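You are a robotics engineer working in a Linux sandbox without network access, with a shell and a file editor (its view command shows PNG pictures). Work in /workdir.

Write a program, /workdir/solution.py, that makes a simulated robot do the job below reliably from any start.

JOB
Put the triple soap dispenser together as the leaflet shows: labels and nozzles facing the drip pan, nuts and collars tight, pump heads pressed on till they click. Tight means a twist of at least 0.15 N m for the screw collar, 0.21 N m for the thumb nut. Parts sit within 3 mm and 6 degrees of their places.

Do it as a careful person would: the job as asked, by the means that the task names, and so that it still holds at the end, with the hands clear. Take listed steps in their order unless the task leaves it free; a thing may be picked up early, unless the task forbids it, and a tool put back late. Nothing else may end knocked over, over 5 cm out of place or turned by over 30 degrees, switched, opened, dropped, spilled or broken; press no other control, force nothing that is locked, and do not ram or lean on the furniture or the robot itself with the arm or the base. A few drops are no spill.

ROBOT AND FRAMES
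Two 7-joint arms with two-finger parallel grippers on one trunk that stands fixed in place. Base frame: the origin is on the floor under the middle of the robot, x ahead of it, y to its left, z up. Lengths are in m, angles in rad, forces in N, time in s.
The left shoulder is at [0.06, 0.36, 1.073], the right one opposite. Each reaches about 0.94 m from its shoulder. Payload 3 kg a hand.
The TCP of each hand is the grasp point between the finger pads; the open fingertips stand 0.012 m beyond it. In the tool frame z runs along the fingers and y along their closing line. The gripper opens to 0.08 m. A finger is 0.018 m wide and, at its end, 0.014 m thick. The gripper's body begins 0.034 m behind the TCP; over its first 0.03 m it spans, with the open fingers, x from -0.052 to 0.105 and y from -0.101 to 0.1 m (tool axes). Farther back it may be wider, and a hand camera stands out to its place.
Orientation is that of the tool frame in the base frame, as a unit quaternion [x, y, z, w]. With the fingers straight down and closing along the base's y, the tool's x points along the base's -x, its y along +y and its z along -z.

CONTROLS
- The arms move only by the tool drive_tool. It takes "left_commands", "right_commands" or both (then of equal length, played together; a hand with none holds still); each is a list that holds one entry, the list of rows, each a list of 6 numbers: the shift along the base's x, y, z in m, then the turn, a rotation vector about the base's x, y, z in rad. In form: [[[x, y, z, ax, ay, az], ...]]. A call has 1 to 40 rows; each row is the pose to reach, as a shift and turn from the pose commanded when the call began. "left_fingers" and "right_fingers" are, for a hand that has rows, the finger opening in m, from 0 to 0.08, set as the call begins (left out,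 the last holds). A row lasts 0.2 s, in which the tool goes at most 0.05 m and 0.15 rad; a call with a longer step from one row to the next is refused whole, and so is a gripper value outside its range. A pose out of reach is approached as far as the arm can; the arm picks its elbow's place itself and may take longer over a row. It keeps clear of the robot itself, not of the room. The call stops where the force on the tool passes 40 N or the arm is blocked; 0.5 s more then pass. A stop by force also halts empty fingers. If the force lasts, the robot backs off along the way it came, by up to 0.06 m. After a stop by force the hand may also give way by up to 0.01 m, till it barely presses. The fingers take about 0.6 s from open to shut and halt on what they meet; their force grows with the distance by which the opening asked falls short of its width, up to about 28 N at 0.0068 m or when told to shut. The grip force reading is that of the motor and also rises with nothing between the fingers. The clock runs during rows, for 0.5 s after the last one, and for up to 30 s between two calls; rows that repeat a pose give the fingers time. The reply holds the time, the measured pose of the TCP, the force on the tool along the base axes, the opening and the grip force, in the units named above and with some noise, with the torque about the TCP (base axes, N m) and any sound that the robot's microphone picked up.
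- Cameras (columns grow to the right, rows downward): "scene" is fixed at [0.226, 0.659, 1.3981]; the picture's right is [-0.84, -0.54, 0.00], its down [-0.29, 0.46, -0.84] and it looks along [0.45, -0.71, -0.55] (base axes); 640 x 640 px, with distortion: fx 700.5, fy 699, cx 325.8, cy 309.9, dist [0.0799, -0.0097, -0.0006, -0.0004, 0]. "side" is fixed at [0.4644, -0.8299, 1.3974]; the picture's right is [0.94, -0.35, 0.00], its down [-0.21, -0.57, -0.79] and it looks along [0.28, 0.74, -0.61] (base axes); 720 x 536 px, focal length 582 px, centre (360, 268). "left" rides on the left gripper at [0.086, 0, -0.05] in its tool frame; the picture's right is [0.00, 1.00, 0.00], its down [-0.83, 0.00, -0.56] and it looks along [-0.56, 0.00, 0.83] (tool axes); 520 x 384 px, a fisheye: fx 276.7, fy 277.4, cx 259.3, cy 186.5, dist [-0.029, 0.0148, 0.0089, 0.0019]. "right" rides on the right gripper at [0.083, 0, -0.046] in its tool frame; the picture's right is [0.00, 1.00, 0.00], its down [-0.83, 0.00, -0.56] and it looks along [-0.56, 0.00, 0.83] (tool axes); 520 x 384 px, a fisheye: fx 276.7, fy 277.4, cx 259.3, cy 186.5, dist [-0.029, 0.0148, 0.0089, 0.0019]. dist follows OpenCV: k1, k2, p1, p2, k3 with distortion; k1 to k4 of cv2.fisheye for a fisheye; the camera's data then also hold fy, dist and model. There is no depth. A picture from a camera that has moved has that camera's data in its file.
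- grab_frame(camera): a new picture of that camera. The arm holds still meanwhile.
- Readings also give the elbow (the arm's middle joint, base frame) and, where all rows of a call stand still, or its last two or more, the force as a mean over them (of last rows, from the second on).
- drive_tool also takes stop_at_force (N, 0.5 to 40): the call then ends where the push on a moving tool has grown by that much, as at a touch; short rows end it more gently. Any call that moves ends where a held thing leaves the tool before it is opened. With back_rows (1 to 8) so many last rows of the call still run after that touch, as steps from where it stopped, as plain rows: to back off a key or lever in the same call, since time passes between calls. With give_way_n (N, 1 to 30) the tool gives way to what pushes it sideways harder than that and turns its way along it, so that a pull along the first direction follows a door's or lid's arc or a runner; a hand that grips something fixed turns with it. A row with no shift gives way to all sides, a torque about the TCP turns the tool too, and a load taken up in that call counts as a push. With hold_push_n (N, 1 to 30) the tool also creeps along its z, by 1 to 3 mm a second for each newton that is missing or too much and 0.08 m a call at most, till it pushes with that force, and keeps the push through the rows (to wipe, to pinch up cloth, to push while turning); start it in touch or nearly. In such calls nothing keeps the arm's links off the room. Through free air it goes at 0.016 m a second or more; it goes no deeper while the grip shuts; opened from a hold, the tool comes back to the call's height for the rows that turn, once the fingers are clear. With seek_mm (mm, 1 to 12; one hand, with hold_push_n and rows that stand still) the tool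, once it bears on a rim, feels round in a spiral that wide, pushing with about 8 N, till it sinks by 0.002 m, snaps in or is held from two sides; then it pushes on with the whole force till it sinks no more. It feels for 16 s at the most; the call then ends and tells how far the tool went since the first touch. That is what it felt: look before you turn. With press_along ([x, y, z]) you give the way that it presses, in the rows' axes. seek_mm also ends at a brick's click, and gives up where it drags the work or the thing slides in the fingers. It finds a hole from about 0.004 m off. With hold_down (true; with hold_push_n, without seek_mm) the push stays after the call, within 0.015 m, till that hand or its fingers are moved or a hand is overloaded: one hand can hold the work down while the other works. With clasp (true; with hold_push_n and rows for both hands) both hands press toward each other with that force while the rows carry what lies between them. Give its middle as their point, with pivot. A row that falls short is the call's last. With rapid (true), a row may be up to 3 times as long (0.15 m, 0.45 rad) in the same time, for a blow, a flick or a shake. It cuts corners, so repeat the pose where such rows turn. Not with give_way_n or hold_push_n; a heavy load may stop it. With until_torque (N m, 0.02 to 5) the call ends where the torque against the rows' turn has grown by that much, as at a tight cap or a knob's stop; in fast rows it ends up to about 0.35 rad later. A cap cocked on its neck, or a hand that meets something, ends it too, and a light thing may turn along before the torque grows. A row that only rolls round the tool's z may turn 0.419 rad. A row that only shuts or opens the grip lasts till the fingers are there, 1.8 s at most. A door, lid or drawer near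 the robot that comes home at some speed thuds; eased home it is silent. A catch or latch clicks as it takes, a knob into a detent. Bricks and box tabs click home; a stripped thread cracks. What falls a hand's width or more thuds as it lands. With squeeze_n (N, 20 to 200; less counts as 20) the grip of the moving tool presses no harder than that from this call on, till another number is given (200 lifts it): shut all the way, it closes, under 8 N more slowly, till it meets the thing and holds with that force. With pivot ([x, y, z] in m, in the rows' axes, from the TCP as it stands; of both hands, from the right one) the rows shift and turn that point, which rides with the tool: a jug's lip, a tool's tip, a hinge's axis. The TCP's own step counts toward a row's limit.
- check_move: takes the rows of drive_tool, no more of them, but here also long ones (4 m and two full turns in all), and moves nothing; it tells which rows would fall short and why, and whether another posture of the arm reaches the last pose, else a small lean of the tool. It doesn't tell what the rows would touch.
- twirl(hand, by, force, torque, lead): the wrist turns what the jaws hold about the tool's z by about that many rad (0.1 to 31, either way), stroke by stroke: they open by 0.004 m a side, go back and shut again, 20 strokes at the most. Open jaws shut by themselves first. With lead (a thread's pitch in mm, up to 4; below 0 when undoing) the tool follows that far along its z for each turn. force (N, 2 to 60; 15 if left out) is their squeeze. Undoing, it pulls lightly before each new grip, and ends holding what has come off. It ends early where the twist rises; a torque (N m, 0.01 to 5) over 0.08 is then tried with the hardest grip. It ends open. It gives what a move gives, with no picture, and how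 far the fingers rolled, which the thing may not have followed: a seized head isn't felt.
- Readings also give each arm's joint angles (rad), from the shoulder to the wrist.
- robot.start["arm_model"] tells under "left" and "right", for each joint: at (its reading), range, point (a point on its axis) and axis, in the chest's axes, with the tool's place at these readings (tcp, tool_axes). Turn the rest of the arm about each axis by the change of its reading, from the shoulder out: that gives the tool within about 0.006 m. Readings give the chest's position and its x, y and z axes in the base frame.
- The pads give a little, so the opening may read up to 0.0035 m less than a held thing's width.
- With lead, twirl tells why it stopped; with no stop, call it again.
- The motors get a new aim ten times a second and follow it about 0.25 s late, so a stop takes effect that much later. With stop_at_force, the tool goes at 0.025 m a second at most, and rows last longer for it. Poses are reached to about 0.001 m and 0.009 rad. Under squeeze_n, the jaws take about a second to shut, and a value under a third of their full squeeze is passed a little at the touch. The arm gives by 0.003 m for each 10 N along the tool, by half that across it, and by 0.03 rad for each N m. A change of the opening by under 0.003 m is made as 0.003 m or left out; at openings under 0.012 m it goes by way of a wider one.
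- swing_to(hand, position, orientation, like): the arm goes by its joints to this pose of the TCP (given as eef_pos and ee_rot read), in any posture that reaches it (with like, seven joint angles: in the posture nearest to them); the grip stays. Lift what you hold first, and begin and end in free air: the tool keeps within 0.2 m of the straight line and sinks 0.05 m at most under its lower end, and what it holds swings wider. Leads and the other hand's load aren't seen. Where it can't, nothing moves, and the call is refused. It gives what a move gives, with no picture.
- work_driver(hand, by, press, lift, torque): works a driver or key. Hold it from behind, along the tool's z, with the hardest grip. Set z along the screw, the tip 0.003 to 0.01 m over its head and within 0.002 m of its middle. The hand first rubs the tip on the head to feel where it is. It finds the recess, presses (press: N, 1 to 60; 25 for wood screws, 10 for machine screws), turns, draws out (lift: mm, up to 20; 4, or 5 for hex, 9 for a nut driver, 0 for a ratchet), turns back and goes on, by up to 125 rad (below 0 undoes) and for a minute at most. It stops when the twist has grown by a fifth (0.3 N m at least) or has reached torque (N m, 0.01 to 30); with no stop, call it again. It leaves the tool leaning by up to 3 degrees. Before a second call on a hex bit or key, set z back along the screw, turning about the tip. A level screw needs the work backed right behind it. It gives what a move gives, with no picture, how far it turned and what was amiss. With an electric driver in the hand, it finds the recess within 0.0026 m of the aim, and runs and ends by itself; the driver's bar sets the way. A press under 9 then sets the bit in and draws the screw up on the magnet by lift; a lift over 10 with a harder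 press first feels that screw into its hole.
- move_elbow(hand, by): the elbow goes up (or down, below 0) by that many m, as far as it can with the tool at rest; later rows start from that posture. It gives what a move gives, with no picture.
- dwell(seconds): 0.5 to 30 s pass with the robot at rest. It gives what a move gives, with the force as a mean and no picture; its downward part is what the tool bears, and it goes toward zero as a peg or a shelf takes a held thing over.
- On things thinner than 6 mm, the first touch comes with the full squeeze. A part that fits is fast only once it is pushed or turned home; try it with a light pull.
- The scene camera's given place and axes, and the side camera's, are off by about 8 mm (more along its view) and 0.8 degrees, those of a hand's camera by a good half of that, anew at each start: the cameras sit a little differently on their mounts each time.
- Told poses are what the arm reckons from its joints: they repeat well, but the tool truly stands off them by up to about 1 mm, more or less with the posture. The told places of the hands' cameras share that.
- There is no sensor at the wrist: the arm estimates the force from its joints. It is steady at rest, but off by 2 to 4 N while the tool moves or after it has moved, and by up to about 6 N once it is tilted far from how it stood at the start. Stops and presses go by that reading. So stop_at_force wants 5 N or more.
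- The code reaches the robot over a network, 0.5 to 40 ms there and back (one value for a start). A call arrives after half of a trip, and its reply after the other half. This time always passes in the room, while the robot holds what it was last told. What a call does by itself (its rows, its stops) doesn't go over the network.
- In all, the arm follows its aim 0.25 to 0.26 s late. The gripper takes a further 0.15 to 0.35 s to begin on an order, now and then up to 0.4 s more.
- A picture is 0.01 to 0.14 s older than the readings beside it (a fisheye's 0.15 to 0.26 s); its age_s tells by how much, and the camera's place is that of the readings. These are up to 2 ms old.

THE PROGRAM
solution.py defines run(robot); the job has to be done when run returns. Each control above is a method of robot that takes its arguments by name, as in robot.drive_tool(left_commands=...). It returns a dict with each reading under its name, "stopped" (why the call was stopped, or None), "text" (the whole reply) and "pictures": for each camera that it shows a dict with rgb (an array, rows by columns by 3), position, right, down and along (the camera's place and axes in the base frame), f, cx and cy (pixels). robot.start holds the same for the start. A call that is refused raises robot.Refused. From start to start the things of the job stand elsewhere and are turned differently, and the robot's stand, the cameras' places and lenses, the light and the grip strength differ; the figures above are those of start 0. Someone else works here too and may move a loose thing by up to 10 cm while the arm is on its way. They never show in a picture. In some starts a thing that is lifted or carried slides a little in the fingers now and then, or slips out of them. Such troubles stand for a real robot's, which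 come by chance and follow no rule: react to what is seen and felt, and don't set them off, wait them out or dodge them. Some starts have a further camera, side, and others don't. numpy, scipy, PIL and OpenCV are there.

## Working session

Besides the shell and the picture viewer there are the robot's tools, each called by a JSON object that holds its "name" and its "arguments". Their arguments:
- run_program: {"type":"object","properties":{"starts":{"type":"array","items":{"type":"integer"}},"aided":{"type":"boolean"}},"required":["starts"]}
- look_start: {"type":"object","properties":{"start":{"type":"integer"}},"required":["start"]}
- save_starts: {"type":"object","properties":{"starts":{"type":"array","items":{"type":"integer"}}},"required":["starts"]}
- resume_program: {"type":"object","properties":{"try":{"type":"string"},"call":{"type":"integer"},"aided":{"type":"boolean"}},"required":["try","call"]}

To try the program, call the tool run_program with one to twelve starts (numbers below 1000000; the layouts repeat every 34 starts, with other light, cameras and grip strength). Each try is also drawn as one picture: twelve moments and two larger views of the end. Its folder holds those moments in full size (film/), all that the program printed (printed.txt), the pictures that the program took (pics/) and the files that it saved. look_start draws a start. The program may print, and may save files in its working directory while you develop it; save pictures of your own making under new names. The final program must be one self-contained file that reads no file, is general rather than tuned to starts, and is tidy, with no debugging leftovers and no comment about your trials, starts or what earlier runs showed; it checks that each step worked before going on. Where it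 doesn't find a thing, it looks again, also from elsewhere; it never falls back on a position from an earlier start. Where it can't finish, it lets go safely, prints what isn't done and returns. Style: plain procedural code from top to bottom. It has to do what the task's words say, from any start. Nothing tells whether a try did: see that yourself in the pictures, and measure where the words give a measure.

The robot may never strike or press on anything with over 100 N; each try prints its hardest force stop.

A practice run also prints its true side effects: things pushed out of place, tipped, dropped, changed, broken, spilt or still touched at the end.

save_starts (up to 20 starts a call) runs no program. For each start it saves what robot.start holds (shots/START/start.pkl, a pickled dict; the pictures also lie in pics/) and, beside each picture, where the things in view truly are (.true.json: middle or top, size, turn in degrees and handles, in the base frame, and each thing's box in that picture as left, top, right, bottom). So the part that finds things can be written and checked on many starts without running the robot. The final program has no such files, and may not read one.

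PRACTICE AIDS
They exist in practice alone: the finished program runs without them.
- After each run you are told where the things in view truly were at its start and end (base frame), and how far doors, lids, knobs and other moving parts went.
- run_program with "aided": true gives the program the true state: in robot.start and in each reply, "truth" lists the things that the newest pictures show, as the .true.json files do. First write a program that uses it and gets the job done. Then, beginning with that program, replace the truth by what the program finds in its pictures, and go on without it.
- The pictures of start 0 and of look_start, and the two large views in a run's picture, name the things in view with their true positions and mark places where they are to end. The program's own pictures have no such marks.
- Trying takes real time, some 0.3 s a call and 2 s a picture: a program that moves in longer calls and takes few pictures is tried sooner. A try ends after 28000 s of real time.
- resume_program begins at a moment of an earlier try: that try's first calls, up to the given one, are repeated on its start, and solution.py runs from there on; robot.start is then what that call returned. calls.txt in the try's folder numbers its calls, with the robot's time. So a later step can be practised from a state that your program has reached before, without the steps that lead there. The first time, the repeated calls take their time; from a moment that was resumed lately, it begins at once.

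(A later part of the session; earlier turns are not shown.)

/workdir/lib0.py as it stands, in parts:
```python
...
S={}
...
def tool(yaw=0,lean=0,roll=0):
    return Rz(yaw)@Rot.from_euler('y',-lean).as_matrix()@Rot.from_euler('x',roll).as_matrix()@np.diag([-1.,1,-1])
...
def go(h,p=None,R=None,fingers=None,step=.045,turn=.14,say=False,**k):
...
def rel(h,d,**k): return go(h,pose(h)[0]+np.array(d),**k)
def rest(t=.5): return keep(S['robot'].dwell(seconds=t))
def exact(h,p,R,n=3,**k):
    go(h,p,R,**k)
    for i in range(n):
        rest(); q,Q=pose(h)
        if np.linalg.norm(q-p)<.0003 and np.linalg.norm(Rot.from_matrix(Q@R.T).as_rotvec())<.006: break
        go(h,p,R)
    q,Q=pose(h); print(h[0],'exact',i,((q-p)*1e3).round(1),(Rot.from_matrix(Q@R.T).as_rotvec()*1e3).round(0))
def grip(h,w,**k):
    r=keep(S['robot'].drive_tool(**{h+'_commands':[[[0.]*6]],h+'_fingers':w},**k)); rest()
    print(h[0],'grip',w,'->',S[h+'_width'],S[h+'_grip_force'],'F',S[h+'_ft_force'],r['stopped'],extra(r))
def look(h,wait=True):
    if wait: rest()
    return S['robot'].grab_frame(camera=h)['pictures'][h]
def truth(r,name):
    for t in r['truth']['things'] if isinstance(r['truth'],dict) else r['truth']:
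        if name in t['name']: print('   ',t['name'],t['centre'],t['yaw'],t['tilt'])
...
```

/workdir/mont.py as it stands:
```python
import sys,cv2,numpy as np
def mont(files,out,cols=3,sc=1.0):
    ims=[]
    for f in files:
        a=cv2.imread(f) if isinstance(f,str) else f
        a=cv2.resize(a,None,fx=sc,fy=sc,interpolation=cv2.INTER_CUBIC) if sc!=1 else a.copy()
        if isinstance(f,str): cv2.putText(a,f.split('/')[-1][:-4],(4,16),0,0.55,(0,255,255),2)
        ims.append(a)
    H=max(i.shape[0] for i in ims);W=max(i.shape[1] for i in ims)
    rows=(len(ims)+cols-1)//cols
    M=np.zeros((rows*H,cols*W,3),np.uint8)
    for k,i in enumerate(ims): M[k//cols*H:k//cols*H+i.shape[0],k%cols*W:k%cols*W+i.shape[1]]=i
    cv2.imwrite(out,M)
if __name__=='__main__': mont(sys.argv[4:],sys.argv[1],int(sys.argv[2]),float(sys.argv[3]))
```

```bash
cd /workdir && grep -v -E '^(left_|right_|chest)' runs/010_start22/printed.txt | cut -c1-260; ls runs/010_start22/pics/*.png; python3 mont.py v/a.png 4 0.75 runs/010_start22/pics/*.png
```

```text
l exact 2 [-0.3 -0.5 -0.2] [ 0.  0. -7.]
l to [0.6353 0.2243 0.857 ] err [0.3 0.  0.6] [0. 0. 5.] F [-0.3, 0.2, 1.6] w 0.045  []
l grip 0 -> 0.0254 33.6 F [-0.1, 0.0, 1.5] None []
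l to [0.6356 0.2244 0.9974] err [-0.2  0.1  0.1] [0. 2. 0.] F [-2.4, 0.0, -0.4] w 0.0254  []
l exact 2 [0.4 0.1 0. ] [-2.  4.  4.]
l to [ 7.653e-01 -7.000e-04  8.650e-01] err [0.2 0.1 4.2] [-2. -4.  4.] F [-3.6, 0.0, 6.9] w 0.0254  []
l grip 0.04 -> 0.0403 0.1 F [-2.4, -1.3, 1.0] None []
l to [ 7.655e-01 -6.000e-04  9.793e-01] err [-0.7  0.1 -4.8] [-0.  2.  0.] F [-0.8, -0.4, 0.5] w 0.0403  []
    conditioner flask [0.765, 0.0, 0.819] -90.0 0
r exact 2 [-0.4 -0.2  0.4] [ 2. -6.  0.]
r to [ 0.6536 -0.2236  0.868 ] err [-0.5  0.2  0. ] [ 0. -2. -2.] F [-0.5, 0.2, 1.9] w 0.0301  []
r grip 0 -> 0.013 34.4 F [-0.5, 0.0, 1.5] None []
    dip tube pump [0.654, -0.223, 0.818] -90.0 0
    dip tube pump [0.72, -0.223, 0.818] -90.0 0
    dip tube pump [0.786, -0.223, 0.818] -90.0 0
r to [ 0.6531 -0.2233  1.018 ] err [ 0.5 -0.6 -0.2] [ 0.  2. -0.] F [0.2, 0.2, -0.6] w 0.013  []
    dip tube pump [0.654, -0.224, 0.968] -90.0 0
    dip tube pump [0.72, -0.223, 0.818] -90.0 0
    dip tube pump [0.786, -0.223, 0.818] -90.0 0
r exact 2 [-0.6  0.2 -0.7] [ 2.  0. -5.]
    dip tube pump [0.765, 0.0, 0.952] -73.0 0
    dip tube pump [0.72, -0.223, 0.818] -90.0 0
    dip tube pump [0.786, -0.223, 0.818] -90.0 0
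r to [ 7.646e-01 -6.000e-04  9.370e-01] err [0.1 0.6 0.5] [ 2. -2.  3.] F [-0.1, 0.8, 1.8] w 0.013  []
r to [ 7.646e-01 -6.000e-04  8.880e-01] err [0.1 0.1 4. ] [0. 0. 3.] F [0.8, -0.3, 1.4] w 0.013 stopped in row 2 (right hand): the force on the tool changed by as muc []
    dip tube pump [0.765, 0.0, 0.842] -73.0 0
    dip tube pump [0.72, -0.223, 0.818] -90.0 0
    dip tube pump [0.786, -0.223, 0.818] -90.0 0
r grip 0.03 -> 0.0299 0.0 F [0.7, -0.1, 1.2] None []
    dip tube pump [0.765, 0.0, 0.842] -73.0 0
    dip tube pump [0.72, -0.223, 0.818] -90.0 0
    dip tube pump [0.786, -0.223, 0.818] -90.0 0
l exact 2 [-0.2 -0.2 -0.2] [-2. -2.  4.]
l to [0.6753 0.3183 0.762 ] err [-0.1  0.   0.9] [ 8.  0. -6.] F [-0.6, 0.7, 0.0] w 0.0553  []
l grip 0 -> 0.0353 34.2 F [-1.4, 0.7, 0.0] None []
    screw collar [0.747, 0.369, 0.757] 13.0 0
    screw collar [0.675, 0.319, 0.758] -169.0 0
    screw collar [0.815, 0.363, 0.757] -73.0 0
l to [0.6752 0.3183 0.9625] err [ 0.3  0.3 -0.1] [-2.  6.  0.] F [-0.7, -1.3, 0.4] w 0.0353  []
    screw collar [0.747, 0.369, 0.757] 13.0 0
    screw collar [0.675, 0.319, 0.958] -169.0 0
    screw collar [0.815, 0.363, 0.757] -73.0 0
l exact 2 [-0.6 -0.1 -0.1] [-3. -4.  1.]
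    screw collar [0.747, 0.369, 0.757] 13.0 0
    screw collar [0.765, -0.001, 0.923] 174.0 0
    screw collar [0.815, 0.363, 0.757] -73.0 0
l to [ 7.653e-01 -7.000e-04  8.740e-01] err [ 0.2  0.2 10.4] [ 4. -3. -3.] F [-0.5, 0.4, 2.9] w 0.0353 stopped in row 2 (left hand): the force on the tool changed by as much []
    screw collar [0.747, 0.369, 0.757] 13.0 0
    screw collar [0.765, -0.001, 0.879] 174.0 0
    screw collar [0.815, 0.363, 0.757] -73.0 0
twirl {'by': 31, 'lead': 3, 'torque': 0.22} 52 the twist at the wrist rose to the torque asked for ['stopped', 'text', 't', 'left_eef_pos', 'left_ee_rot', 'left_ft_force', 'left_mean force', 'left_ft_torque', 'left_width', 'left_grip_force', 'left_joint angles
t: 151.5
fingers rolled: 12.392
strokes: 6
stopped: the twist at the wrist rose to the torque asked for
    screw collar [0.747, 0.369, 0.757] 13.0 0
    screw collar [0.765, 0.0, 0.873] 174.0 0
    screw collar [0.815, 0.363, 0.757] -73.0 0
    conditioner flask [0.765, 0.0, 0.819] -89.0 0
twirl {'by': 3, 'lead': 3, 'torque': 0.22} 13 the twist at the wrist rose to the torque asked for ['stopped', 'text', 't', 'left_eef_pos', 'left_ee_rot', 'left_ft_force', 'left_mean force', 'left_ft_torque', 'left_width', 'left_grip_force', 'left_joint angles'
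t: 165.8
fingers rolled: 0.209
strokes: 2
stopped: the twist at the wrist rose to the torque asked for
    screw collar [0.747, 0.369, 0.757] 13.0 0
    screw collar [0.765, 0.0, 0.873] 162.0 0
    screw collar [0.815, 0.363, 0.757] -73.0 0
    conditioner flask [0.765, 0.0, 0.819] -89.0 0
    pump head [0.63, -0.29, 0.759] -90.0 0
    pump head [0.72, -0.29, 0.759] -90.0 0
    pump head [0.81, -0.29, 0.759] -90.0 0
runs/010_start22/pics/000_left.png
runs/010_start22/pics/000_right.png
runs/010_start22/pics/000_scene.png
runs/010_start22/pics/000_side.png
runs/010_start22/pics/031_left.png
runs/010_start22/pics/044_right.png
runs/010_start22/pics/050_right.png
runs/010_start22/pics/053_right.png
runs/010_start22/pics/065_right.png
runs/010_start22/pics/069_right.png
runs/010_start22/pics/076_right.png
runs/010_start22/pics/089_left.png
runs/010_start22/pics/096_left.png
runs/010_start22/pics/108_left.png
runs/010_start22/pics/112_left.png
runs/010_start22/pics/116_left.png
runs/010_start22/pics/120_left.png
runs/010_start22/pics/127_right.png
```

View /workdir/v/a.png

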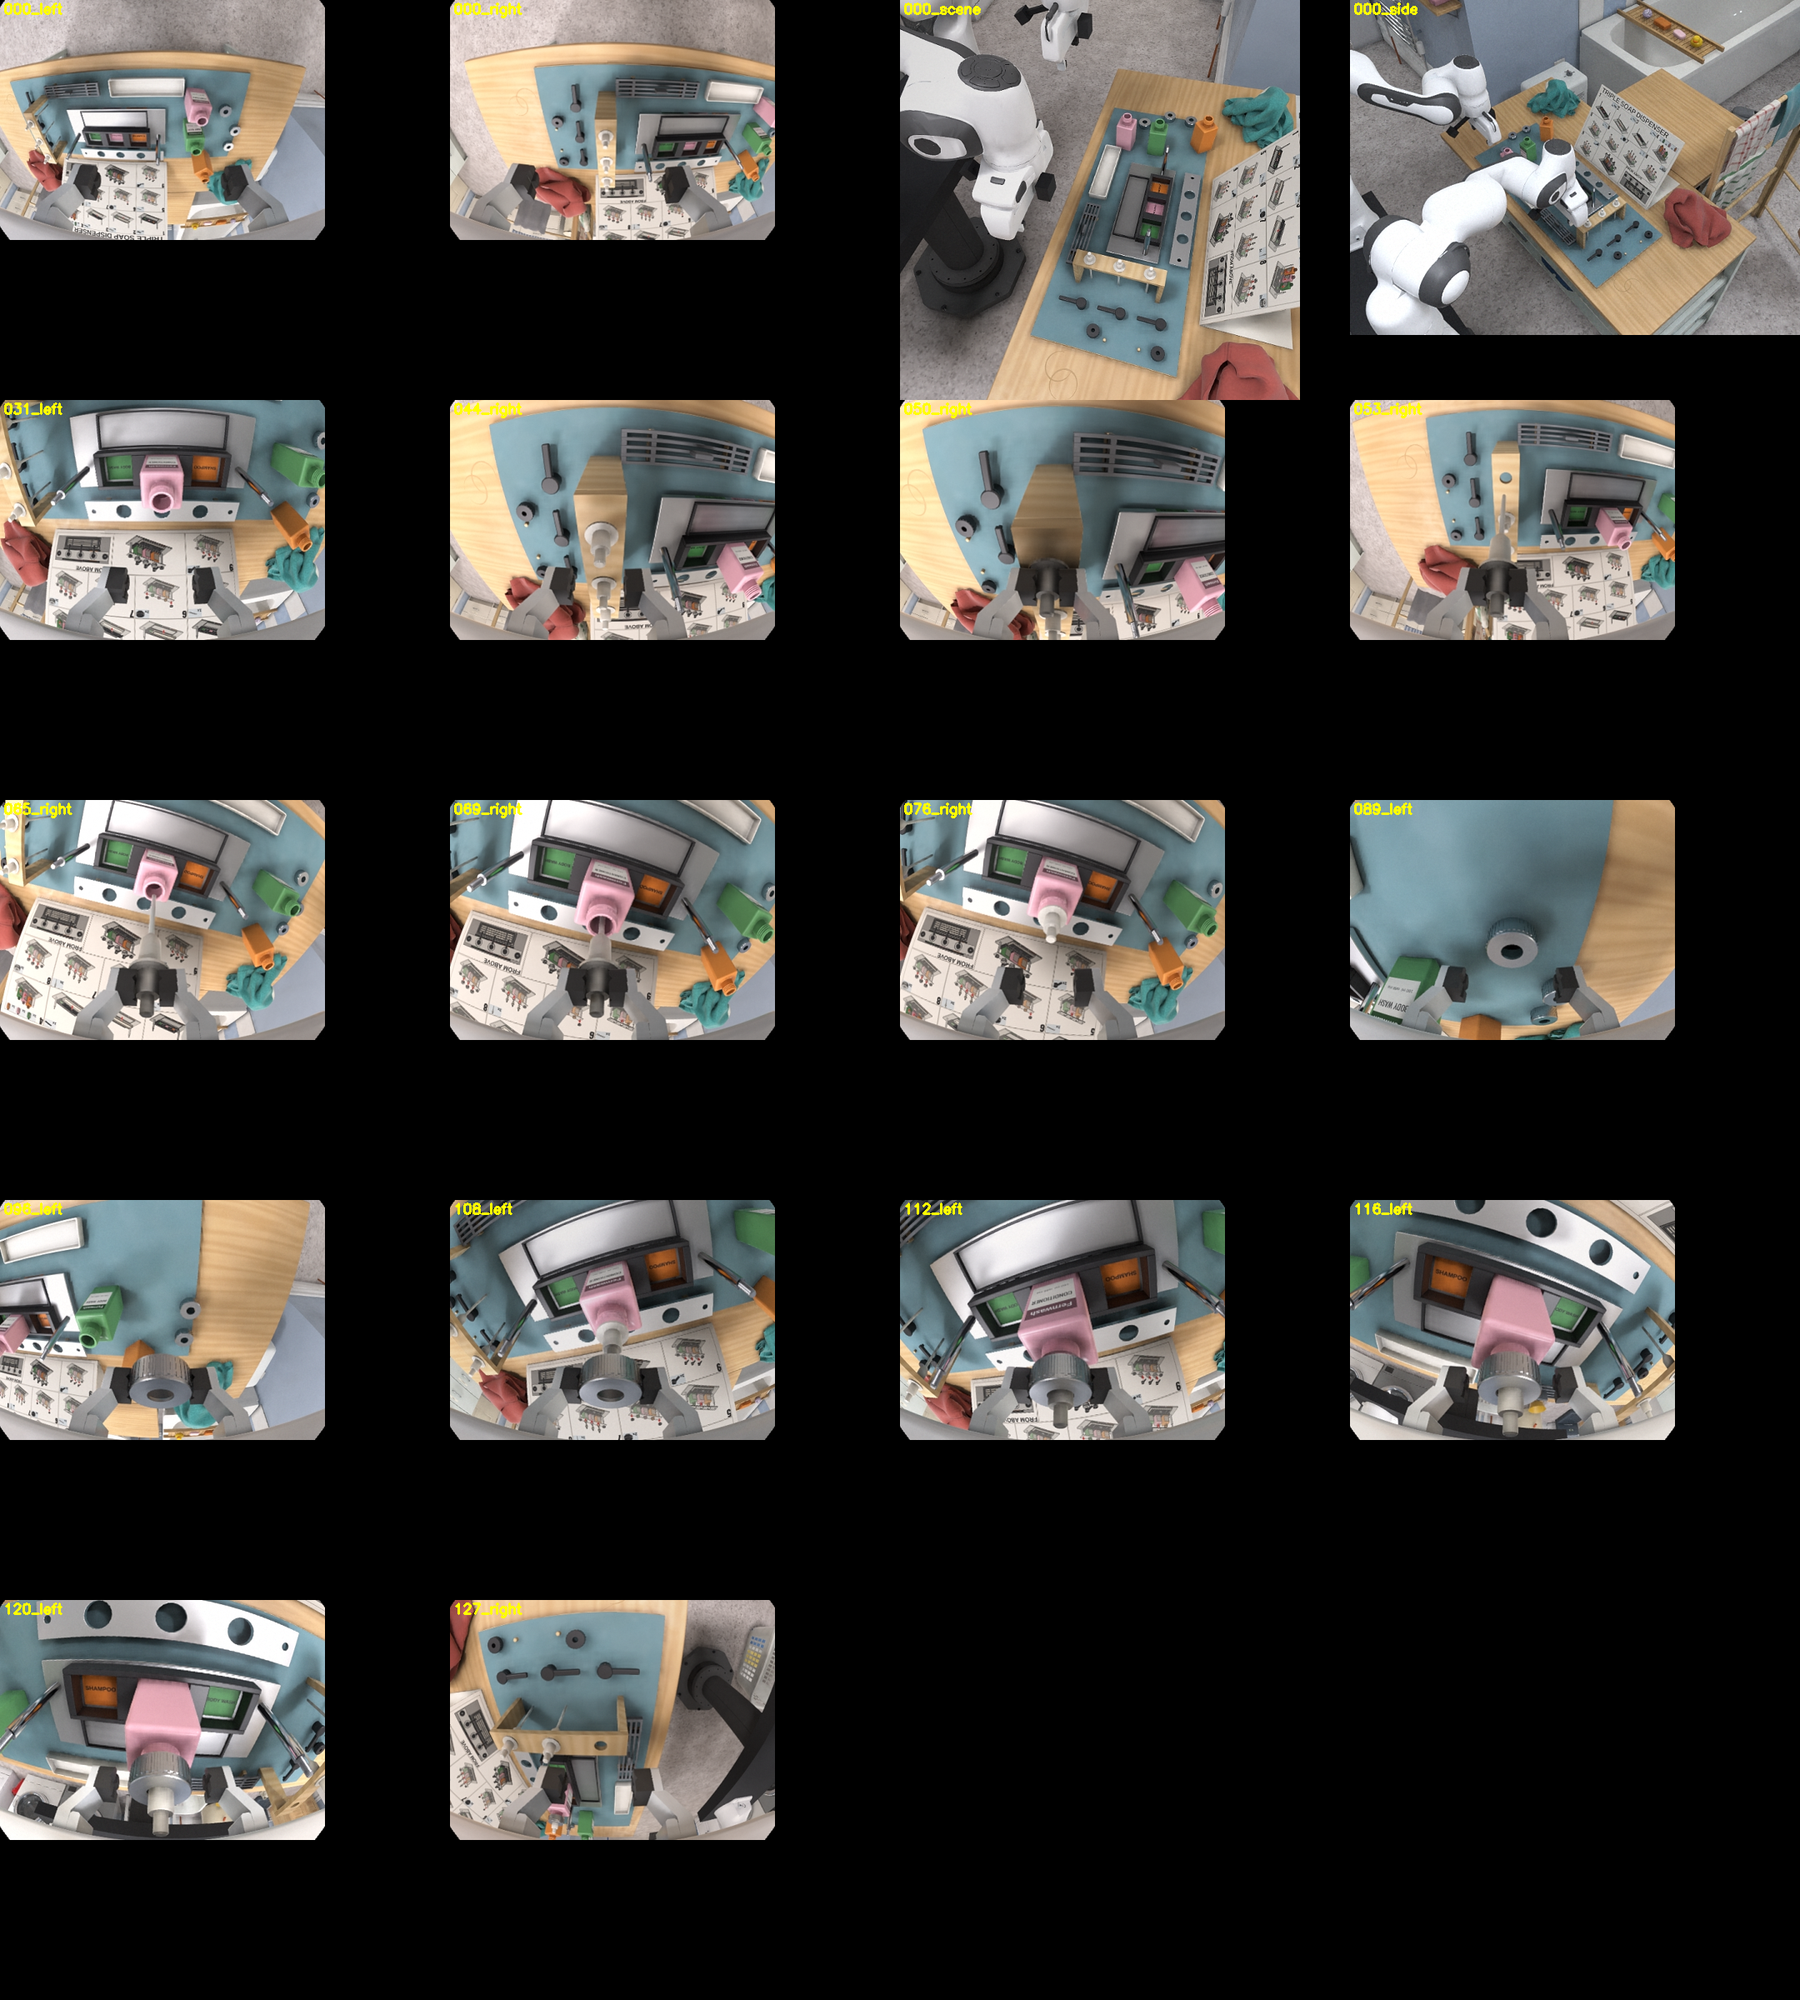

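```bash
cd /workdir
tail -3 runs/010_start22/calls.txt; cat > e.py <<'EOF'
def main(robot):
    pi=np.pi; A=np.array; rad=np.radians
    L=A([.0003,-.0007,0]); Rr=A([-.0004,-.0006,0])
    h='right'; R=tool(pi/2); c=A([.72,-.29,.749+.015])+Rr
    go(h,c+[0,0,.2],R,fingers=.08); exact(h,c+[0,0,.035],R); look(h)
    go(h,c,R,step=.02,say=True); grip(h,0); look(h); truth(S,'head')
    rel(h,[0,0,.06],step=.02,say=True); look(h); truth(S,'head')
    t=A([.62,-.45,.740+.015])+Rr
    go(h,t+[0,0,.07],R,step=.03); go(h,t+[0,0,.01],R); go(h,t-[0,0,.003],R,stop_at_force=6,say=True); grip(h,.08); rel(h,[0,0,.05]); look(h); truth(S,'head')
    c=min((A(t['centre']) for t in S['truth'] if 'head' in t['name']),key=lambda c:c[1])+[.020,0,0]+Rr; c[2]=.740+.014
    R=tool(0); exact(h,c+[0,0,.04],R,fingers=.04); look(h); go(h,c,R,step=.02,say=True); grip(h,0); look(h); truth(S,'head')
    rel(h,[0,0,.22],step=.025,say=True); look(h); truth(S,'head')
    t=A([.765,0,.907+.014])+Rr
    go(h,t+[0,0,.05],R,step=.03); exact(h,t+[0,0,.01],R); look(h); truth(S,'head')
    go(h,t-[0,0,.02],R,stop_at_force=6,say=True); look(h); truth(S,'head'); truth(S,'dip')
    for i in range(8):
        r=rel(h,[0,0,-.002],say=True); rest(); print(S['right_mean force']); truth(S,'head')
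        if r['stopped']: break
    look(h); truth(S,'dip'); grip(h,.04); look(h);  rel(h,[0,0,.06]); look(h); truth(S,'head')
EOF
cat lib0.py e.py > solution.py
```

```text
104 176.7 s drive_tool
105 177.7 s dwell
106 177.7 s grab_frame
```

{"name": "resume_program", "arguments": {"try": "010_start22", "call": 106, "aided": true}}

```text
start 22: the program ran to its end; ended at 252 s after 81 calls; force stops 5, the hardest at 98 N; side effects: none; picture: runs/011_start22/film.png
truly, at the start (base frame, m): shampoo flask middle [0.857, 0.271, 0.807], turned 130.0 degrees; dip tube pump middle [0.654, -0.223, 0.818], turned -90.0 degrees; conditioner flask middle [0.635, 0.225, 0.807], turned -96.0 degrees; dip tube pump middle [0.72, -0.223, 0.818], turned -90.0 degrees; body wash flask middle [0.728, 0.225, 0.807], turned -87.0 degrees; dip tube pump middle [0.786, -0.223, 0.818], turned -90.0 degrees; lock bar middle [0.848, 0.0, 0.764], turned -90.0 degrees; drip pan middle [0.605, 0.1, 0.758], turned -90.0 degrees; drip grate middle [0.605, -0.114, 0.773], turned -90.0 degrees; screw collar middle [0.747, 0.369, 0.757], turned 13.0 degrees; pump head middle [0.63, -0.29, 0.759], turned -90.0 degrees; screw collar middle [0.675, 0.319, 0.757], turned -169.0 degrees; pump head middle [0.72, -0.29, 0.759], turned -90.0 degrees; screw collar middle [0.815, 0.363, 0.757], turned -73.0 degrees; pump head middle [0.81, -0.29, 0.759], turned -90.0 degrees; thumb nut middle [0.692, -0.34, 0.757], turned 149.0 degrees
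truly, at the end (base frame, m): shampoo flask middle [0.876, 0.302, 0.807], turned 133.0 degrees; dip tube pump middle [0.801, 0.025, 0.842], turned -55.0 degrees; conditioner flask middle [0.8, 0.026, 0.819], turned -85.0 degrees; dip tube pump middle [0.77, -0.199, 0.818], turned -86.0 degrees; body wash flask middle [0.75, 0.248, 0.807], turned -83.0 degrees; dip tube pump middle [0.836, -0.195, 0.818], turned -86.0 degrees; lock bar middle [0.883, 0.031, 0.764], turned -87.0 degrees; drip pan middle [0.635, 0.116, 0.758], turned -86.0 degrees; drip grate middle [0.647, -0.098, 0.773], turned -86.0 degrees; screw collar middle [0.76, 0.393, 0.757], turned 16.0 degrees; pump head middle [0.686, -0.283, 0.757], turned -56.0 degrees; screw collar middle [0.8, 0.026, 0.873], turned 165.0 degrees; pump head middle [0.772, -0.266, 0.757], turned -86.0 degrees; screw collar middle [0.828, 0.391, 0.757], turned -69.0 degrees; pump head middle [0.862, -0.261, 0.757], turned -86.0 degrees; thumb nut middle [0.748, -0.318, 0.757], turned 153.0 degrees
, 0.757] -86.0 13
    pump head [0.862, -0.261, 0.757] -86.0 13
r to [ 7.639e-01 -7.000e-04  8.970e-01] err [ 0.1 -0.2  0.1] [0. 0. 0.] F [0.5, -0.5, 0.5] w 0.0  ['stops so far: 5, the hardest at 98 N']
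[0.41, -0.56, 0.28]
    pump head [0.686, -0.283, 0.757] -56.0 13
    pump head [0.772, -0.266, 0.757] -86.0 13
    pump head [0.862, -0.261, 0.757] -86.0 13
r to [ 0.764  -0.001   0.8952] err [-0.3  0.3 -0.3] [0. 0. 0.] F [0.2, -0.8, 0.4] w 0.0  ['stops so far: 5, the hardest at 98 N']
[0.27, -0.81, 0.31]
    pump head [0.686, -0.283, 0.757] -56.0 13
    pump head [0.772, -0.266, 0.757] -86.0 13
    pump head [0.862, -0.261, 0.757] -86.0 13
r to [ 7.637e-01 -7.000e-04  8.930e-01] err [ 0.2 -0.2  0. ] [0. 0. 0.] F [0.6, -0.5, 0.3] w 0.0  ['stops so far: 5, the hardest at 98 N']
[0.54, -0.71, 0.25]
    pump head [0.686, -0.283, 0.757] -56.0 13
    pump head [0.772, -0.266, 0.757] -86.0 13
    pump head [0.862, -0.261, 0.757] -86.0 13
r to [ 0.764  -0.0009  0.8912] err [-0.2 -0.1 -0.2] [0. 0. 0.] F [-0.2, -0.4, -0.3] w 0.0  ['stops so far: 5, the hardest at 98 N']
[-0.29, -0.36, -0.25]
    pump head [0.686, -0.283, 0.757] -56.0 13
    pump head [0.772, -0.266, 0.757] -86.0 13
    pump head [0.862, -0.261, 0.757] -86.0 13
r to [ 0.7639 -0.001   0.8893] err [ 0.   0.3 -0.2] [0. 0. 0.] F [-0.4, -0.2, -0.3] w 0.0  ['stops so far: 5, the hardest at 98 N']
[-0.3, -0.21, -0.34]
    pump head [0.686, -0.283, 0.757] -56.0 13
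    pump head [0.772, -0.266, 0.757] -86.0 13
    pump head [0.862, -0.261, 0.757] -86.0 13
r to [ 7.640e-01 -7.000e-04  8.874e-01] err [-0.2  0.  -0.3] [0. 0. 0.] F [0.2, -0.3, -0.4] w 0.0  ['stops so far: 5, the hardest at 98 N']
[0.08, -0.17, -0.36]
    pump head [0.686, -0.283, 0.757] -56.0 13
    pump head [0.772, -0.266, 0.757] -86.0 13
    pump head [0.862, -0.261, 0.757] -86.0 13
r to [ 7.639e-01 -7.000e-04  8.854e-01] err [-0.1  0.  -0.2] [0. 0. 0.] F [0.4, -0.1, -0.4] w 0.0  ['stops so far: 5, the hardest at 98 N']
[0.47, -0.13, -0.44]
    pump head [0.686, -0.283, 0.757] -56.0 13
    pump head [0.772, -0.266, 0.757] -86.0 13
    pump head [0.862, -0.261, 0.757] -86.0 13
    dip tube pump [0.801, 0.025, 0.842] -55.0 0
    dip tube pump [0.77, -0.199, 0.818] -86.0 0
    dip tube pump [0.836, -0.195, 0.818] -86.0 0
r grip 0.04 -> 0.04 0.1 F [0.5, -0.2, -0.3] None ['stops so far: 5, the hardest at 98 N']
    pump head [0.686, -0.283, 0.757] -56.0 13
    pump head [0.772, -0.266, 0.757] -86.0 13
    pump head [0.862, -0.261, 0.757] -86.0 13
```

```bash
cd /workdir && grep -v -E '^(left_|right_|chest)' runs/011_start22/printed.txt | cut -c1-220 | head -40; python3 mont.py v/a.png 3 0.9 $(ls runs/011_start22/pics/*right.png | head -9)
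```

```text
r to [ 0.7196 -0.2906  0.799 ] err [-0.7  0.3  8.9] [ 1. -4.  0.] F [-0.8, -1.4, 3.1] w 0.0799 stopped in row 4 (right hand): the force on the tool passed its limit  ['stops so far: 1, the hardest at 98 N']
r to [ 0.7196 -0.2906  0.799 ] err [0.3 1.2 8.1] [16. -1. 11.] F [-8.1, -0.8, 16.8] w 0.0799  ['stops so far: 1, the hardest at 98 N']
r to [ 0.7196 -0.2906  0.799 ] err [0.6 1.3 8. ] [ 21. -10.   8.] F [-14.5, -0.7, 30.7] w 0.0799  ['stops so far: 1, the hardest at 98 N']
r to [ 0.7196 -0.2906  0.799 ] err [2.4 1.6 8.3] [ 28. -14.  14.] F [0.4, -0.8, 0.6] w 0.0799 stopped in row 1 (right hand): the force on the tool passed its limit  ['stops so far: 2, the hardest at 98 N']
r exact 2 [2.4 1.6 8.3] [ 28. -14.  14.]
r to [ 0.7196 -0.2906  0.764 ] err [ 4.3 -0.4 40.6] [ 51. -28.  17.] F [0.3, -2.9, 1.2] w 0.0799 stopped in row 3 (right hand): the force on the tool passed its limit  ['stops so far: 3, the hardest at 98 N']
r grip 0 -> 0.0 26.2 F [0.2, -5.3, 0.7] None ['stops so far: 3, the hardest at 98 N']
    pump head [0.63, -0.29, 0.759] -90.0 0
    pump head [0.72, -0.29, 0.759] -90.0 0
    pump head [0.81, -0.29, 0.759] -90.0 0
r to [ 0.7241 -0.2915  0.865 ] err [ 0.1  2.5 -0.2] [-1.  4.  0.] F [-0.1, 0.3, 1.1] w 0.0  ['stops so far: 3, the hardest at 98 N']
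    pump head [0.63, -0.29, 0.759] -90.0 0
    pump head [0.72, -0.29, 0.759] -90.0 0
    pump head [0.81, -0.29, 0.759] -90.0 0
r to [ 0.6196 -0.4506  0.752 ] err [ 0.3 -0.3  0.3] [-4. -1. -3.] F [1.3, -2.5, 2.0] w 0.0  ['stops so far: 3, the hardest at 98 N']
r grip 0.08 -> 0.072 0.1 F [0.2, -0.5, -1.1] stopped in row 1 (right hand): the force on the tool passed its limit at 47 N (the readings are from after the stop); the commanded pose is now the measured one ['stops so far
    pump head [0.63, -0.29, 0.759] -90.0 0
    pump head [0.72, -0.29, 0.759] -90.0 0
    pump head [0.81, -0.29, 0.759] -90.0 0
r to [ 0.6496 -0.2906  0.794 ] err [-2.8 -1.7 -0.7] [ 6. -4. 22.] F [-9.7, -5.3, 1.3] w 0.04  ['stops so far: 4, the hardest at 98 N']
r exact 2 [-0.2  0.3  0.2] [0. 2. 4.]
r to [ 0.6496 -0.2906  0.754 ] err [1.5 1.6 7.4] [ 4. -2.  2.] F [0.1, 0.1, 2.5] w 0.04 stopped in row 3 (right hand): the force on the tool passed its limit  ['stops so far: 5, the hardest at 98 N']
r grip 0 -> 0.0 26.2 F [-6.5, -2.9, 3.6] None ['stops so far: 5, the hardest at 98 N']
    pump head [0.687, -0.281, 0.759] -58.0 4
    pump head [0.772, -0.266, 0.757] -86.0 13
    pump head [0.862, -0.261, 0.757] -86.0 13
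r to [ 0.6496 -0.2902  0.9813] err [ 1.6  1.1 -0.1] [-0. -2.  4.] F [0.5, 0.4, -1.6] w 0.0  ['stops so far: 5, the hardest at 98 N']
    pump head [0.686, -0.283, 0.757] -56.0 13
    pump head [0.772, -0.266, 0.757] -86.0 13
    pump head [0.862, -0.261, 0.757] -86.0 13
r exact 2 [-0.2  0.6 -0.5] [ 4. -2.  0.]
    pump head [0.686, -0.283, 0.757] -56.0 13
    pump head [0.772, -0.266, 0.757] -86.0 13
    pump head [0.862, -0.261, 0.757] -86.0 13
r to [ 7.646e-01 -6.000e-04  9.010e-01] err [-0.6 -0.4 -0.2] [-8.  4.  0.] F [0.2, 0.0, -0.2] w 0.0  ['stops so far: 5, the hardest at 98 N']
    pump head [0.686, -0.283, 0.757] -56.0 13
    pump head [0.772, -0.266, 0.757] -86.0 13
    pump head [0.862, -0.261, 0.757] -86.0 13
    dip tube pump [0.801, 0.025, 0.842] -55.0 0
    dip tube pump [0.77, -0.199, 0.818] -86.0 0
```

View /workdir/v/a.png

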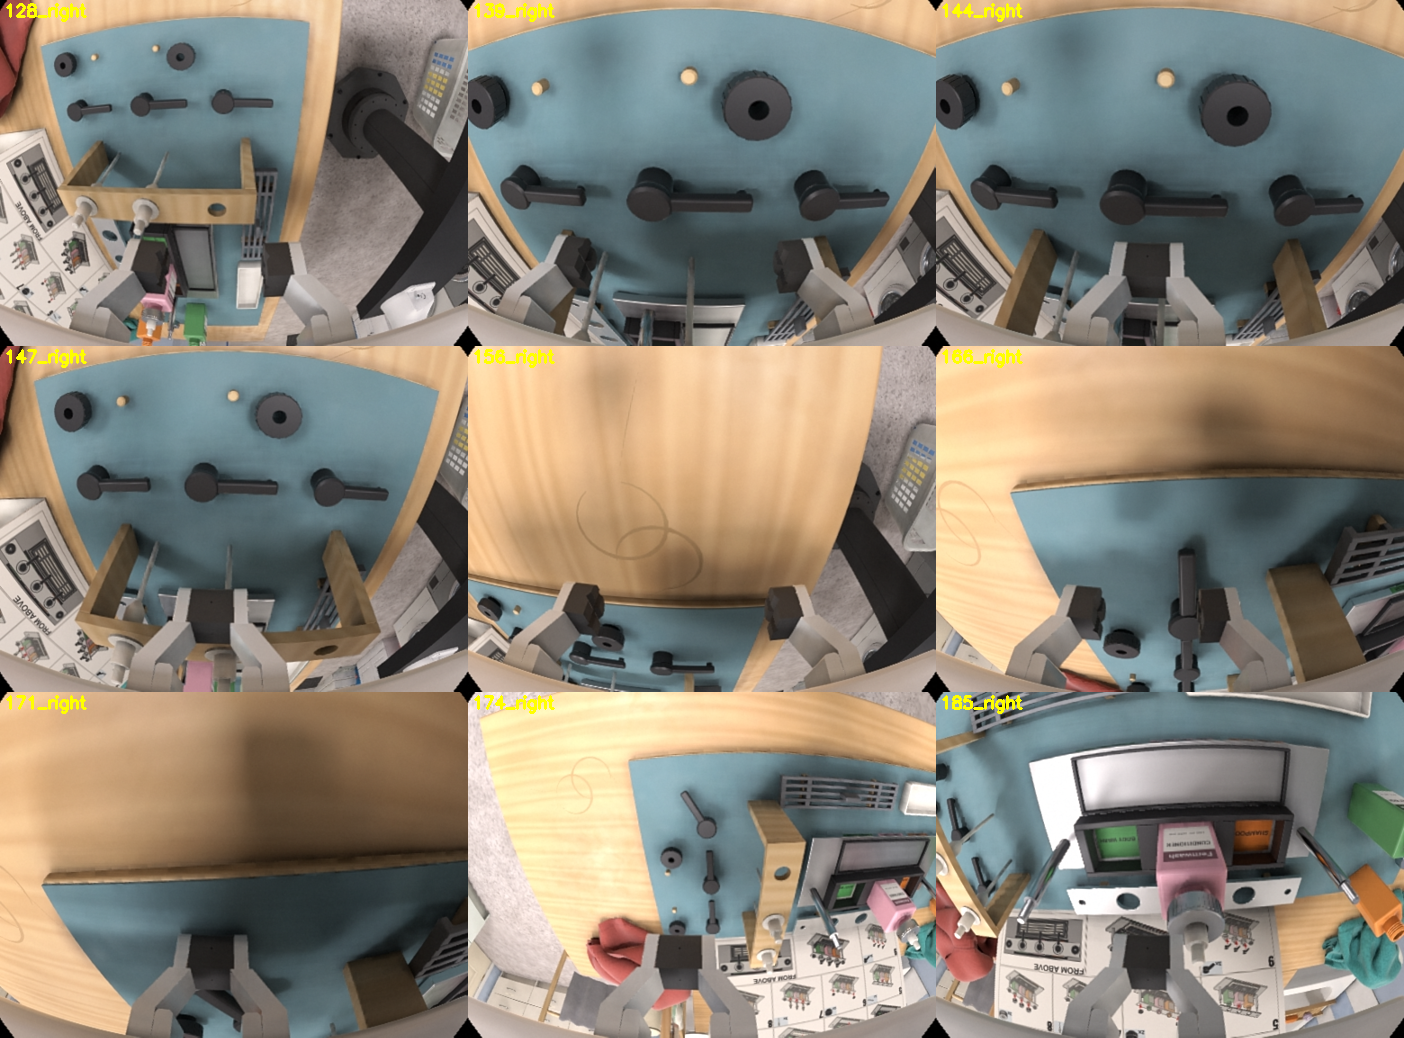

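```bash
cd /workdir
cat > e.py <<'EOF'
def main(robot):
    pi=np.pi; A=np.array; rad=np.radians
    L=A([.0003,-.0007,0]); Rr=A([-.0004,-.0006,0])
    h='right'; R=tool(pi/2,rad(20)); c=A([.72,-.29,.749+.016])+Rr; z=R[:,2]
    go(h,c-z*.15,R,fingers=.08); go(h,c-z*.035,R,stop_at_force=8); exact(h,c-z*.035,R); look(h)
    go(h,c,R,stop_at_force=8,say=True); grip(h,0); look(h); truth(S,'head')
    go(h,c-z*.08,step=.02,say=True); look(h); truth(S,'head')
    t=A([.62,-.47,.740+.016])+Rr
    go(h,t+[0,0,.07],R,step=.03); go(h,t+[0,0,.01],R); go(h,t-[0,0,.003],R,stop_at_force=6,say=True); grip(h,.08); rel(h,[0,0,.05]); look(h); truth(S,'head')
    c=min((A(t['centre']) for t in S['truth'] if 'head' in t['name']),key=lambda c:c[1])+[.020,0,0]+Rr; c[2]=.740+.015
    assert c[1]<-.44
    R=tool(0); go(h,c+[0,0,.1],R,fingers=.04);exact(h,c+[0,0,.04],R); look(h); go(h,c,R,stop_at_force=8,say=True); grip(h,0); look(h); truth(S,'head')
    rel(h,[0,0,.22],step=.025,say=True); look(h); truth(S,'head')
    t=A([.765,0,.907+.015])+Rr
    go(h,t+[0,0,.05],R,step=.03); exact(h,t+[0,0,.01],R); look(h); truth(S,'head')
    go(h,t-[0,0,.02],R,stop_at_force=6,say=True); look(h); truth(S,'head'); truth(S,'dip')
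    for i in range(8):
        r=rel(h,[0,0,-.002],say=True); rest(); print(S['right_mean force'],[t['centre'] for t in S['truth'] if 'head' in t['name'] and t['centre'][2]>.8])
        if r['stopped']: break
    look(h); truth(S,'dip'); grip(h,.04); look(h);  rel(h,[0,0,.06]); look(h); truth(S,'head')
EOF
cat lib0.py e.py > solution.py
```

```text
(no output)
```

{"name": "resume_program", "arguments": {"try": "010_start22", "call": 106, "aided": true}}

```text
start 22: the program ran to its end; ended at 260 s after 83 calls; force stops 0; side effects: none; picture: runs/012_start22/film.png
truly, at the start (base frame, m): shampoo flask middle [0.857, 0.271, 0.807], turned 130.0 degrees; dip tube pump middle [0.654, -0.223, 0.818], turned -90.0 degrees; conditioner flask middle [0.635, 0.225, 0.807], turned -96.0 degrees; dip tube pump middle [0.72, -0.223, 0.818], turned -90.0 degrees; body wash flask middle [0.728, 0.225, 0.807], turned -87.0 degrees; dip tube pump middle [0.786, -0.223, 0.818], turned -90.0 degrees; lock bar middle [0.848, 0.0, 0.764], turned -90.0 degrees; drip pan middle [0.605, 0.1, 0.758], turned -90.0 degrees; drip grate middle [0.605, -0.114, 0.773], turned -90.0 degrees; screw collar middle [0.747, 0.369, 0.757], turned 13.0 degrees; pump head middle [0.63, -0.29, 0.759], turned -90.0 degrees; screw collar middle [0.675, 0.319, 0.757], turned -169.0 degrees; pump head middle [0.72, -0.29, 0.759], turned -90.0 degrees; screw collar middle [0.815, 0.363, 0.757], turned -73.0 degrees; pump head middle [0.81, -0.29, 0.759], turned -90.0 degrees; thumb nut middle [0.692, -0.34, 0.757], turned 149.0 degrees
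truly, at the end (base frame, m): shampoo flask middle [0.857, 0.271, 0.807], turned 130.0 degrees; dip tube pump middle [0.766, 0.0, 0.842], turned -60.0 degrees; conditioner flask middle [0.766, 0.001, 0.819], turned -90.0 degrees; dip tube pump middle [0.72, -0.223, 0.818], turned -90.0 degrees; body wash flask middle [0.728, 0.225, 0.807], turned -87.0 degrees; dip tube pump middle [0.786, -0.223, 0.818], turned -90.0 degrees; lock bar middle [0.848, 0.0, 0.764], turned -90.0 degrees; drip pan middle [0.605, 0.1, 0.758], turned -90.0 degrees; drip grate middle [0.605, -0.114, 0.773], turned -90.0 degrees; screw collar middle [0.747, 0.369, 0.757], turned 13.0 degrees; pump head middle [0.63, -0.29, 0.759], turned -90.0 degrees; screw collar middle [0.766, 0.001, 0.873], turned 161.0 degrees; pump head middle [0.745, 0.0, 0.908], turned -91.0 degrees; screw collar middle [0.815, 0.363, 0.757], turned -73.0 degrees; pump head middle [0.81, -0.29, 0.759], turned -90.0 degrees; thumb nut middle [0.692, -0.34, 0.757], turned 149.0 degrees
 -91.0 12
    pump head [0.81, -0.29, 0.759] -90.0 0
r to [ 0.6374 -0.4713  0.9744] err [-0.7  0.3  0.3] [0. 0. 0.] F [-0.8, 0.9, 0.4] w 0.0239  []
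    pump head [0.63, -0.29, 0.759] -90.0 0
    pump head [0.617, -0.47, 0.969] -91.0 12
    pump head [0.81, -0.29, 0.759] -90.0 0
r exact 2 [-0.2 -0.3 -0.3] [ 0.  0. -8.]
    pump head [0.63, -0.29, 0.759] -90.0 0
    pump head [0.744, 0.0, 0.925] -91.0 12
    pump head [0.81, -0.29, 0.759] -90.0 0
r to [ 7.646e-01 -6.000e-04  9.020e-01] err [-0.1 -0.3 12.6] [0. 4. 4.] F [-0.6, 0.1, 0.0] w 0.0239 stopped in row 1 (right hand): the force on the tool changed by as muc []
    pump head [0.63, -0.29, 0.759] -90.0 0
    pump head [0.744, 0.0, 0.909] -91.0 12
    pump head [0.81, -0.29, 0.759] -90.0 0
    dip tube pump [0.766, 0.0, 0.844] -60.0 0
    dip tube pump [0.72, -0.223, 0.818] -90.0 0
    dip tube pump [0.786, -0.223, 0.818] -90.0 0
r to [ 7.648e-01 -9.000e-04  9.131e-01] err [-0.2 -0.1  0.3] [0. 0. 0.] F [-0.9, -0.1, 1.1] w 0.0239  []
[-0.93, -0.17, 1.01] [[0.744, 0.0, 0.908]]
r to [ 0.7646 -0.001   0.9114] err [ 0.2 -0.1  1.9] [ 2. -2. -0.] F [-1.2, -0.5, 4.1] w 0.0239  []
[-1.09, -0.52, 4.06] [[0.744, 0.0, 0.907]]
r to [ 0.7648 -0.001   0.9113] err [0.1 0.  2. ] [0. 0. 0.] F [-1.7, -0.8, 7.4] w 0.0239  []
[-1.78, -0.78, 7.16] [[0.745, 0.0, 0.907]]
r to [ 7.650e-01 -9.000e-04  9.113e-01] err [0.1 0.2 2.2] [0. 0. 0.] F [-2.8, -1.3, 10.3] w 0.0239  []
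[-2.72, -1.27, 10.23] [[0.745, 0.0, 0.907]]
r to [ 7.652e-01 -6.000e-04  9.115e-01] err [-0.3  0.   1.9] [ 2. -4. -0.] F [-2.1, -1.4, 12.6] w 0.0239  []
[-2.05, -1.51, 12.4] [[0.745, 0.0, 0.907]]
r to [ 7.650e-01 -6.000e-04  9.114e-01] err [0.2 0.1 2. ] [0. 0. 0.] F [-3.0, -2.5, 14.7] w 0.0239  []
[-3.01, -2.34, 14.85] [[0.745, 0.0, 0.907]]
r to [ 7.652e-01 -5.000e-04  9.114e-01] err [0.1 0.  2. ] [2. 0. 0.] F [-3.9, -2.7, 17.6] w 0.0239  []
[-3.76, -2.84, 17.67] [[0.745, 0.0, 0.907]]
r to [ 7.653e-01 -4.000e-04  9.113e-01] err [0.3 0.  2. ] [ 0. -2. -0.] F [-4.7, -3.4, 20.5] w 0.0239  []
[-4.57, -3.36, 20.48] [[0.745, 0.001, 0.907]]
    dip tube pump [0.767, 0.0, 0.842] -60.0 0
    dip tube pump [0.72, -0.223, 0.818] -90.0 0
    dip tube pump [0.786, -0.223, 0.818] -90.0 0
r grip 0.04 -> 0.04 0.0 F [-0.5, -0.1, 0.7] None []
r to [ 7.656e-01 -4.000e-04  9.734e-01] err [ -1.   -0.1 -14.1] [-12.   4.  -0.] F [0.8, 0.3, 0.8] w 0.04  []
    pump head [0.63, -0.29, 0.759] -90.0 0
    pump head [0.745, 0.0, 0.908] -91.0 10
    pump head [0.81, -0.29, 0.759] -90.0 0
```

```bash
cd /workdir && grep -v -E '^(left_|right_|chest)' runs/012_start22/printed.txt | cut -c1-200 | head -32; python3 mont.py v/a.png 4 0.85 $(ls runs/012_start22/pics/*right.png | tail -12)
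```

```text
r exact 2 [-0.1 -0.3 -0.4] [ 8.  5. -5.]
r to [ 0.7196 -0.2906  0.765 ] err [0.2 0.3 0.2] [-1. -5.  3.] F [-0.9, -0.2, 1.8] w 0.0799  []
r grip 0 -> 0.0628 34.8 F [-1.0, 0.0, 1.8] None []
    pump head [0.63, -0.29, 0.759] -90.0 0
    pump head [0.72, -0.29, 0.759] -90.0 0
    pump head [0.81, -0.29, 0.759] -90.0 0
r to [ 0.7196 -0.318   0.8402] err [0.  0.3 0.1] [0. 0. 0.] F [0.1, 0.2, -0.3] w 0.0628  []
    pump head [0.63, -0.29, 0.759] -90.0 0
    pump head [0.72, -0.317, 0.835] -90.0 1
    pump head [0.81, -0.29, 0.759] -90.0 0
r to [ 0.6196 -0.4706  0.753 ] err [ 0.3 -0.3  3.3] [-4. -1. -4.] F [-1.0, 1.6, 1.0] w 0.0628 stopped in row 1 (right hand): the force on the tool changed by as muc []
r grip 0.08 -> 0.0797 0.0 F [-0.9, 1.5, 0.7] None []
    pump head [0.63, -0.29, 0.759] -90.0 0
    pump head [0.618, -0.47, 0.748] -90.0 13
    pump head [0.81, -0.29, 0.759] -90.0 0
r exact 2 [-0.1  0.8  0.5] [ 2. -2.  6.]
r to [ 0.6376 -0.4706  0.755 ] err [-0.1 -0.8  0.4] [ 2.  0. -4.] F [0.3, 2.1, 1.9] w 0.0398  []
r grip 0 -> 0.0239 33.9 F [0.4, 2.0, 1.7] None []
    pump head [0.63, -0.29, 0.759] -90.0 0
    pump head [0.617, -0.47, 0.748] -91.0 12
    pump head [0.81, -0.29, 0.759] -90.0 0
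r to [ 0.6374 -0.4713  0.9744] err [-0.7  0.3  0.3] [0. 0. 0.] F [-0.8, 0.9, 0.4] w 0.0239  []
    pump head [0.63, -0.29, 0.759] -90.0 0
    pump head [0.617, -0.47, 0.969] -91.0 12
    pump head [0.81, -0.29, 0.759] -90.0 0
r exact 2 [-0.2 -0.3 -0.3] [ 0.  0. -8.]
    pump head [0.63, -0.29, 0.759] -90.0 0
    pump head [0.744, 0.0, 0.925] -91.0 12
    pump head [0.81, -0.29, 0.759] -90.0 0
r to [ 7.646e-01 -6.000e-04  9.020e-01] err [-0.1 -0.3 12.6] [0. 4. 4.] F [-0.6, 0.1, 0.0] w 0.0239 stopped in row 1 (right hand): the force on the tool changed by as muc []
    pump head [0.63, -0.29, 0.759] -90.0 0
    pump head [0.744, 0.0, 0.909] -91.0 12
```

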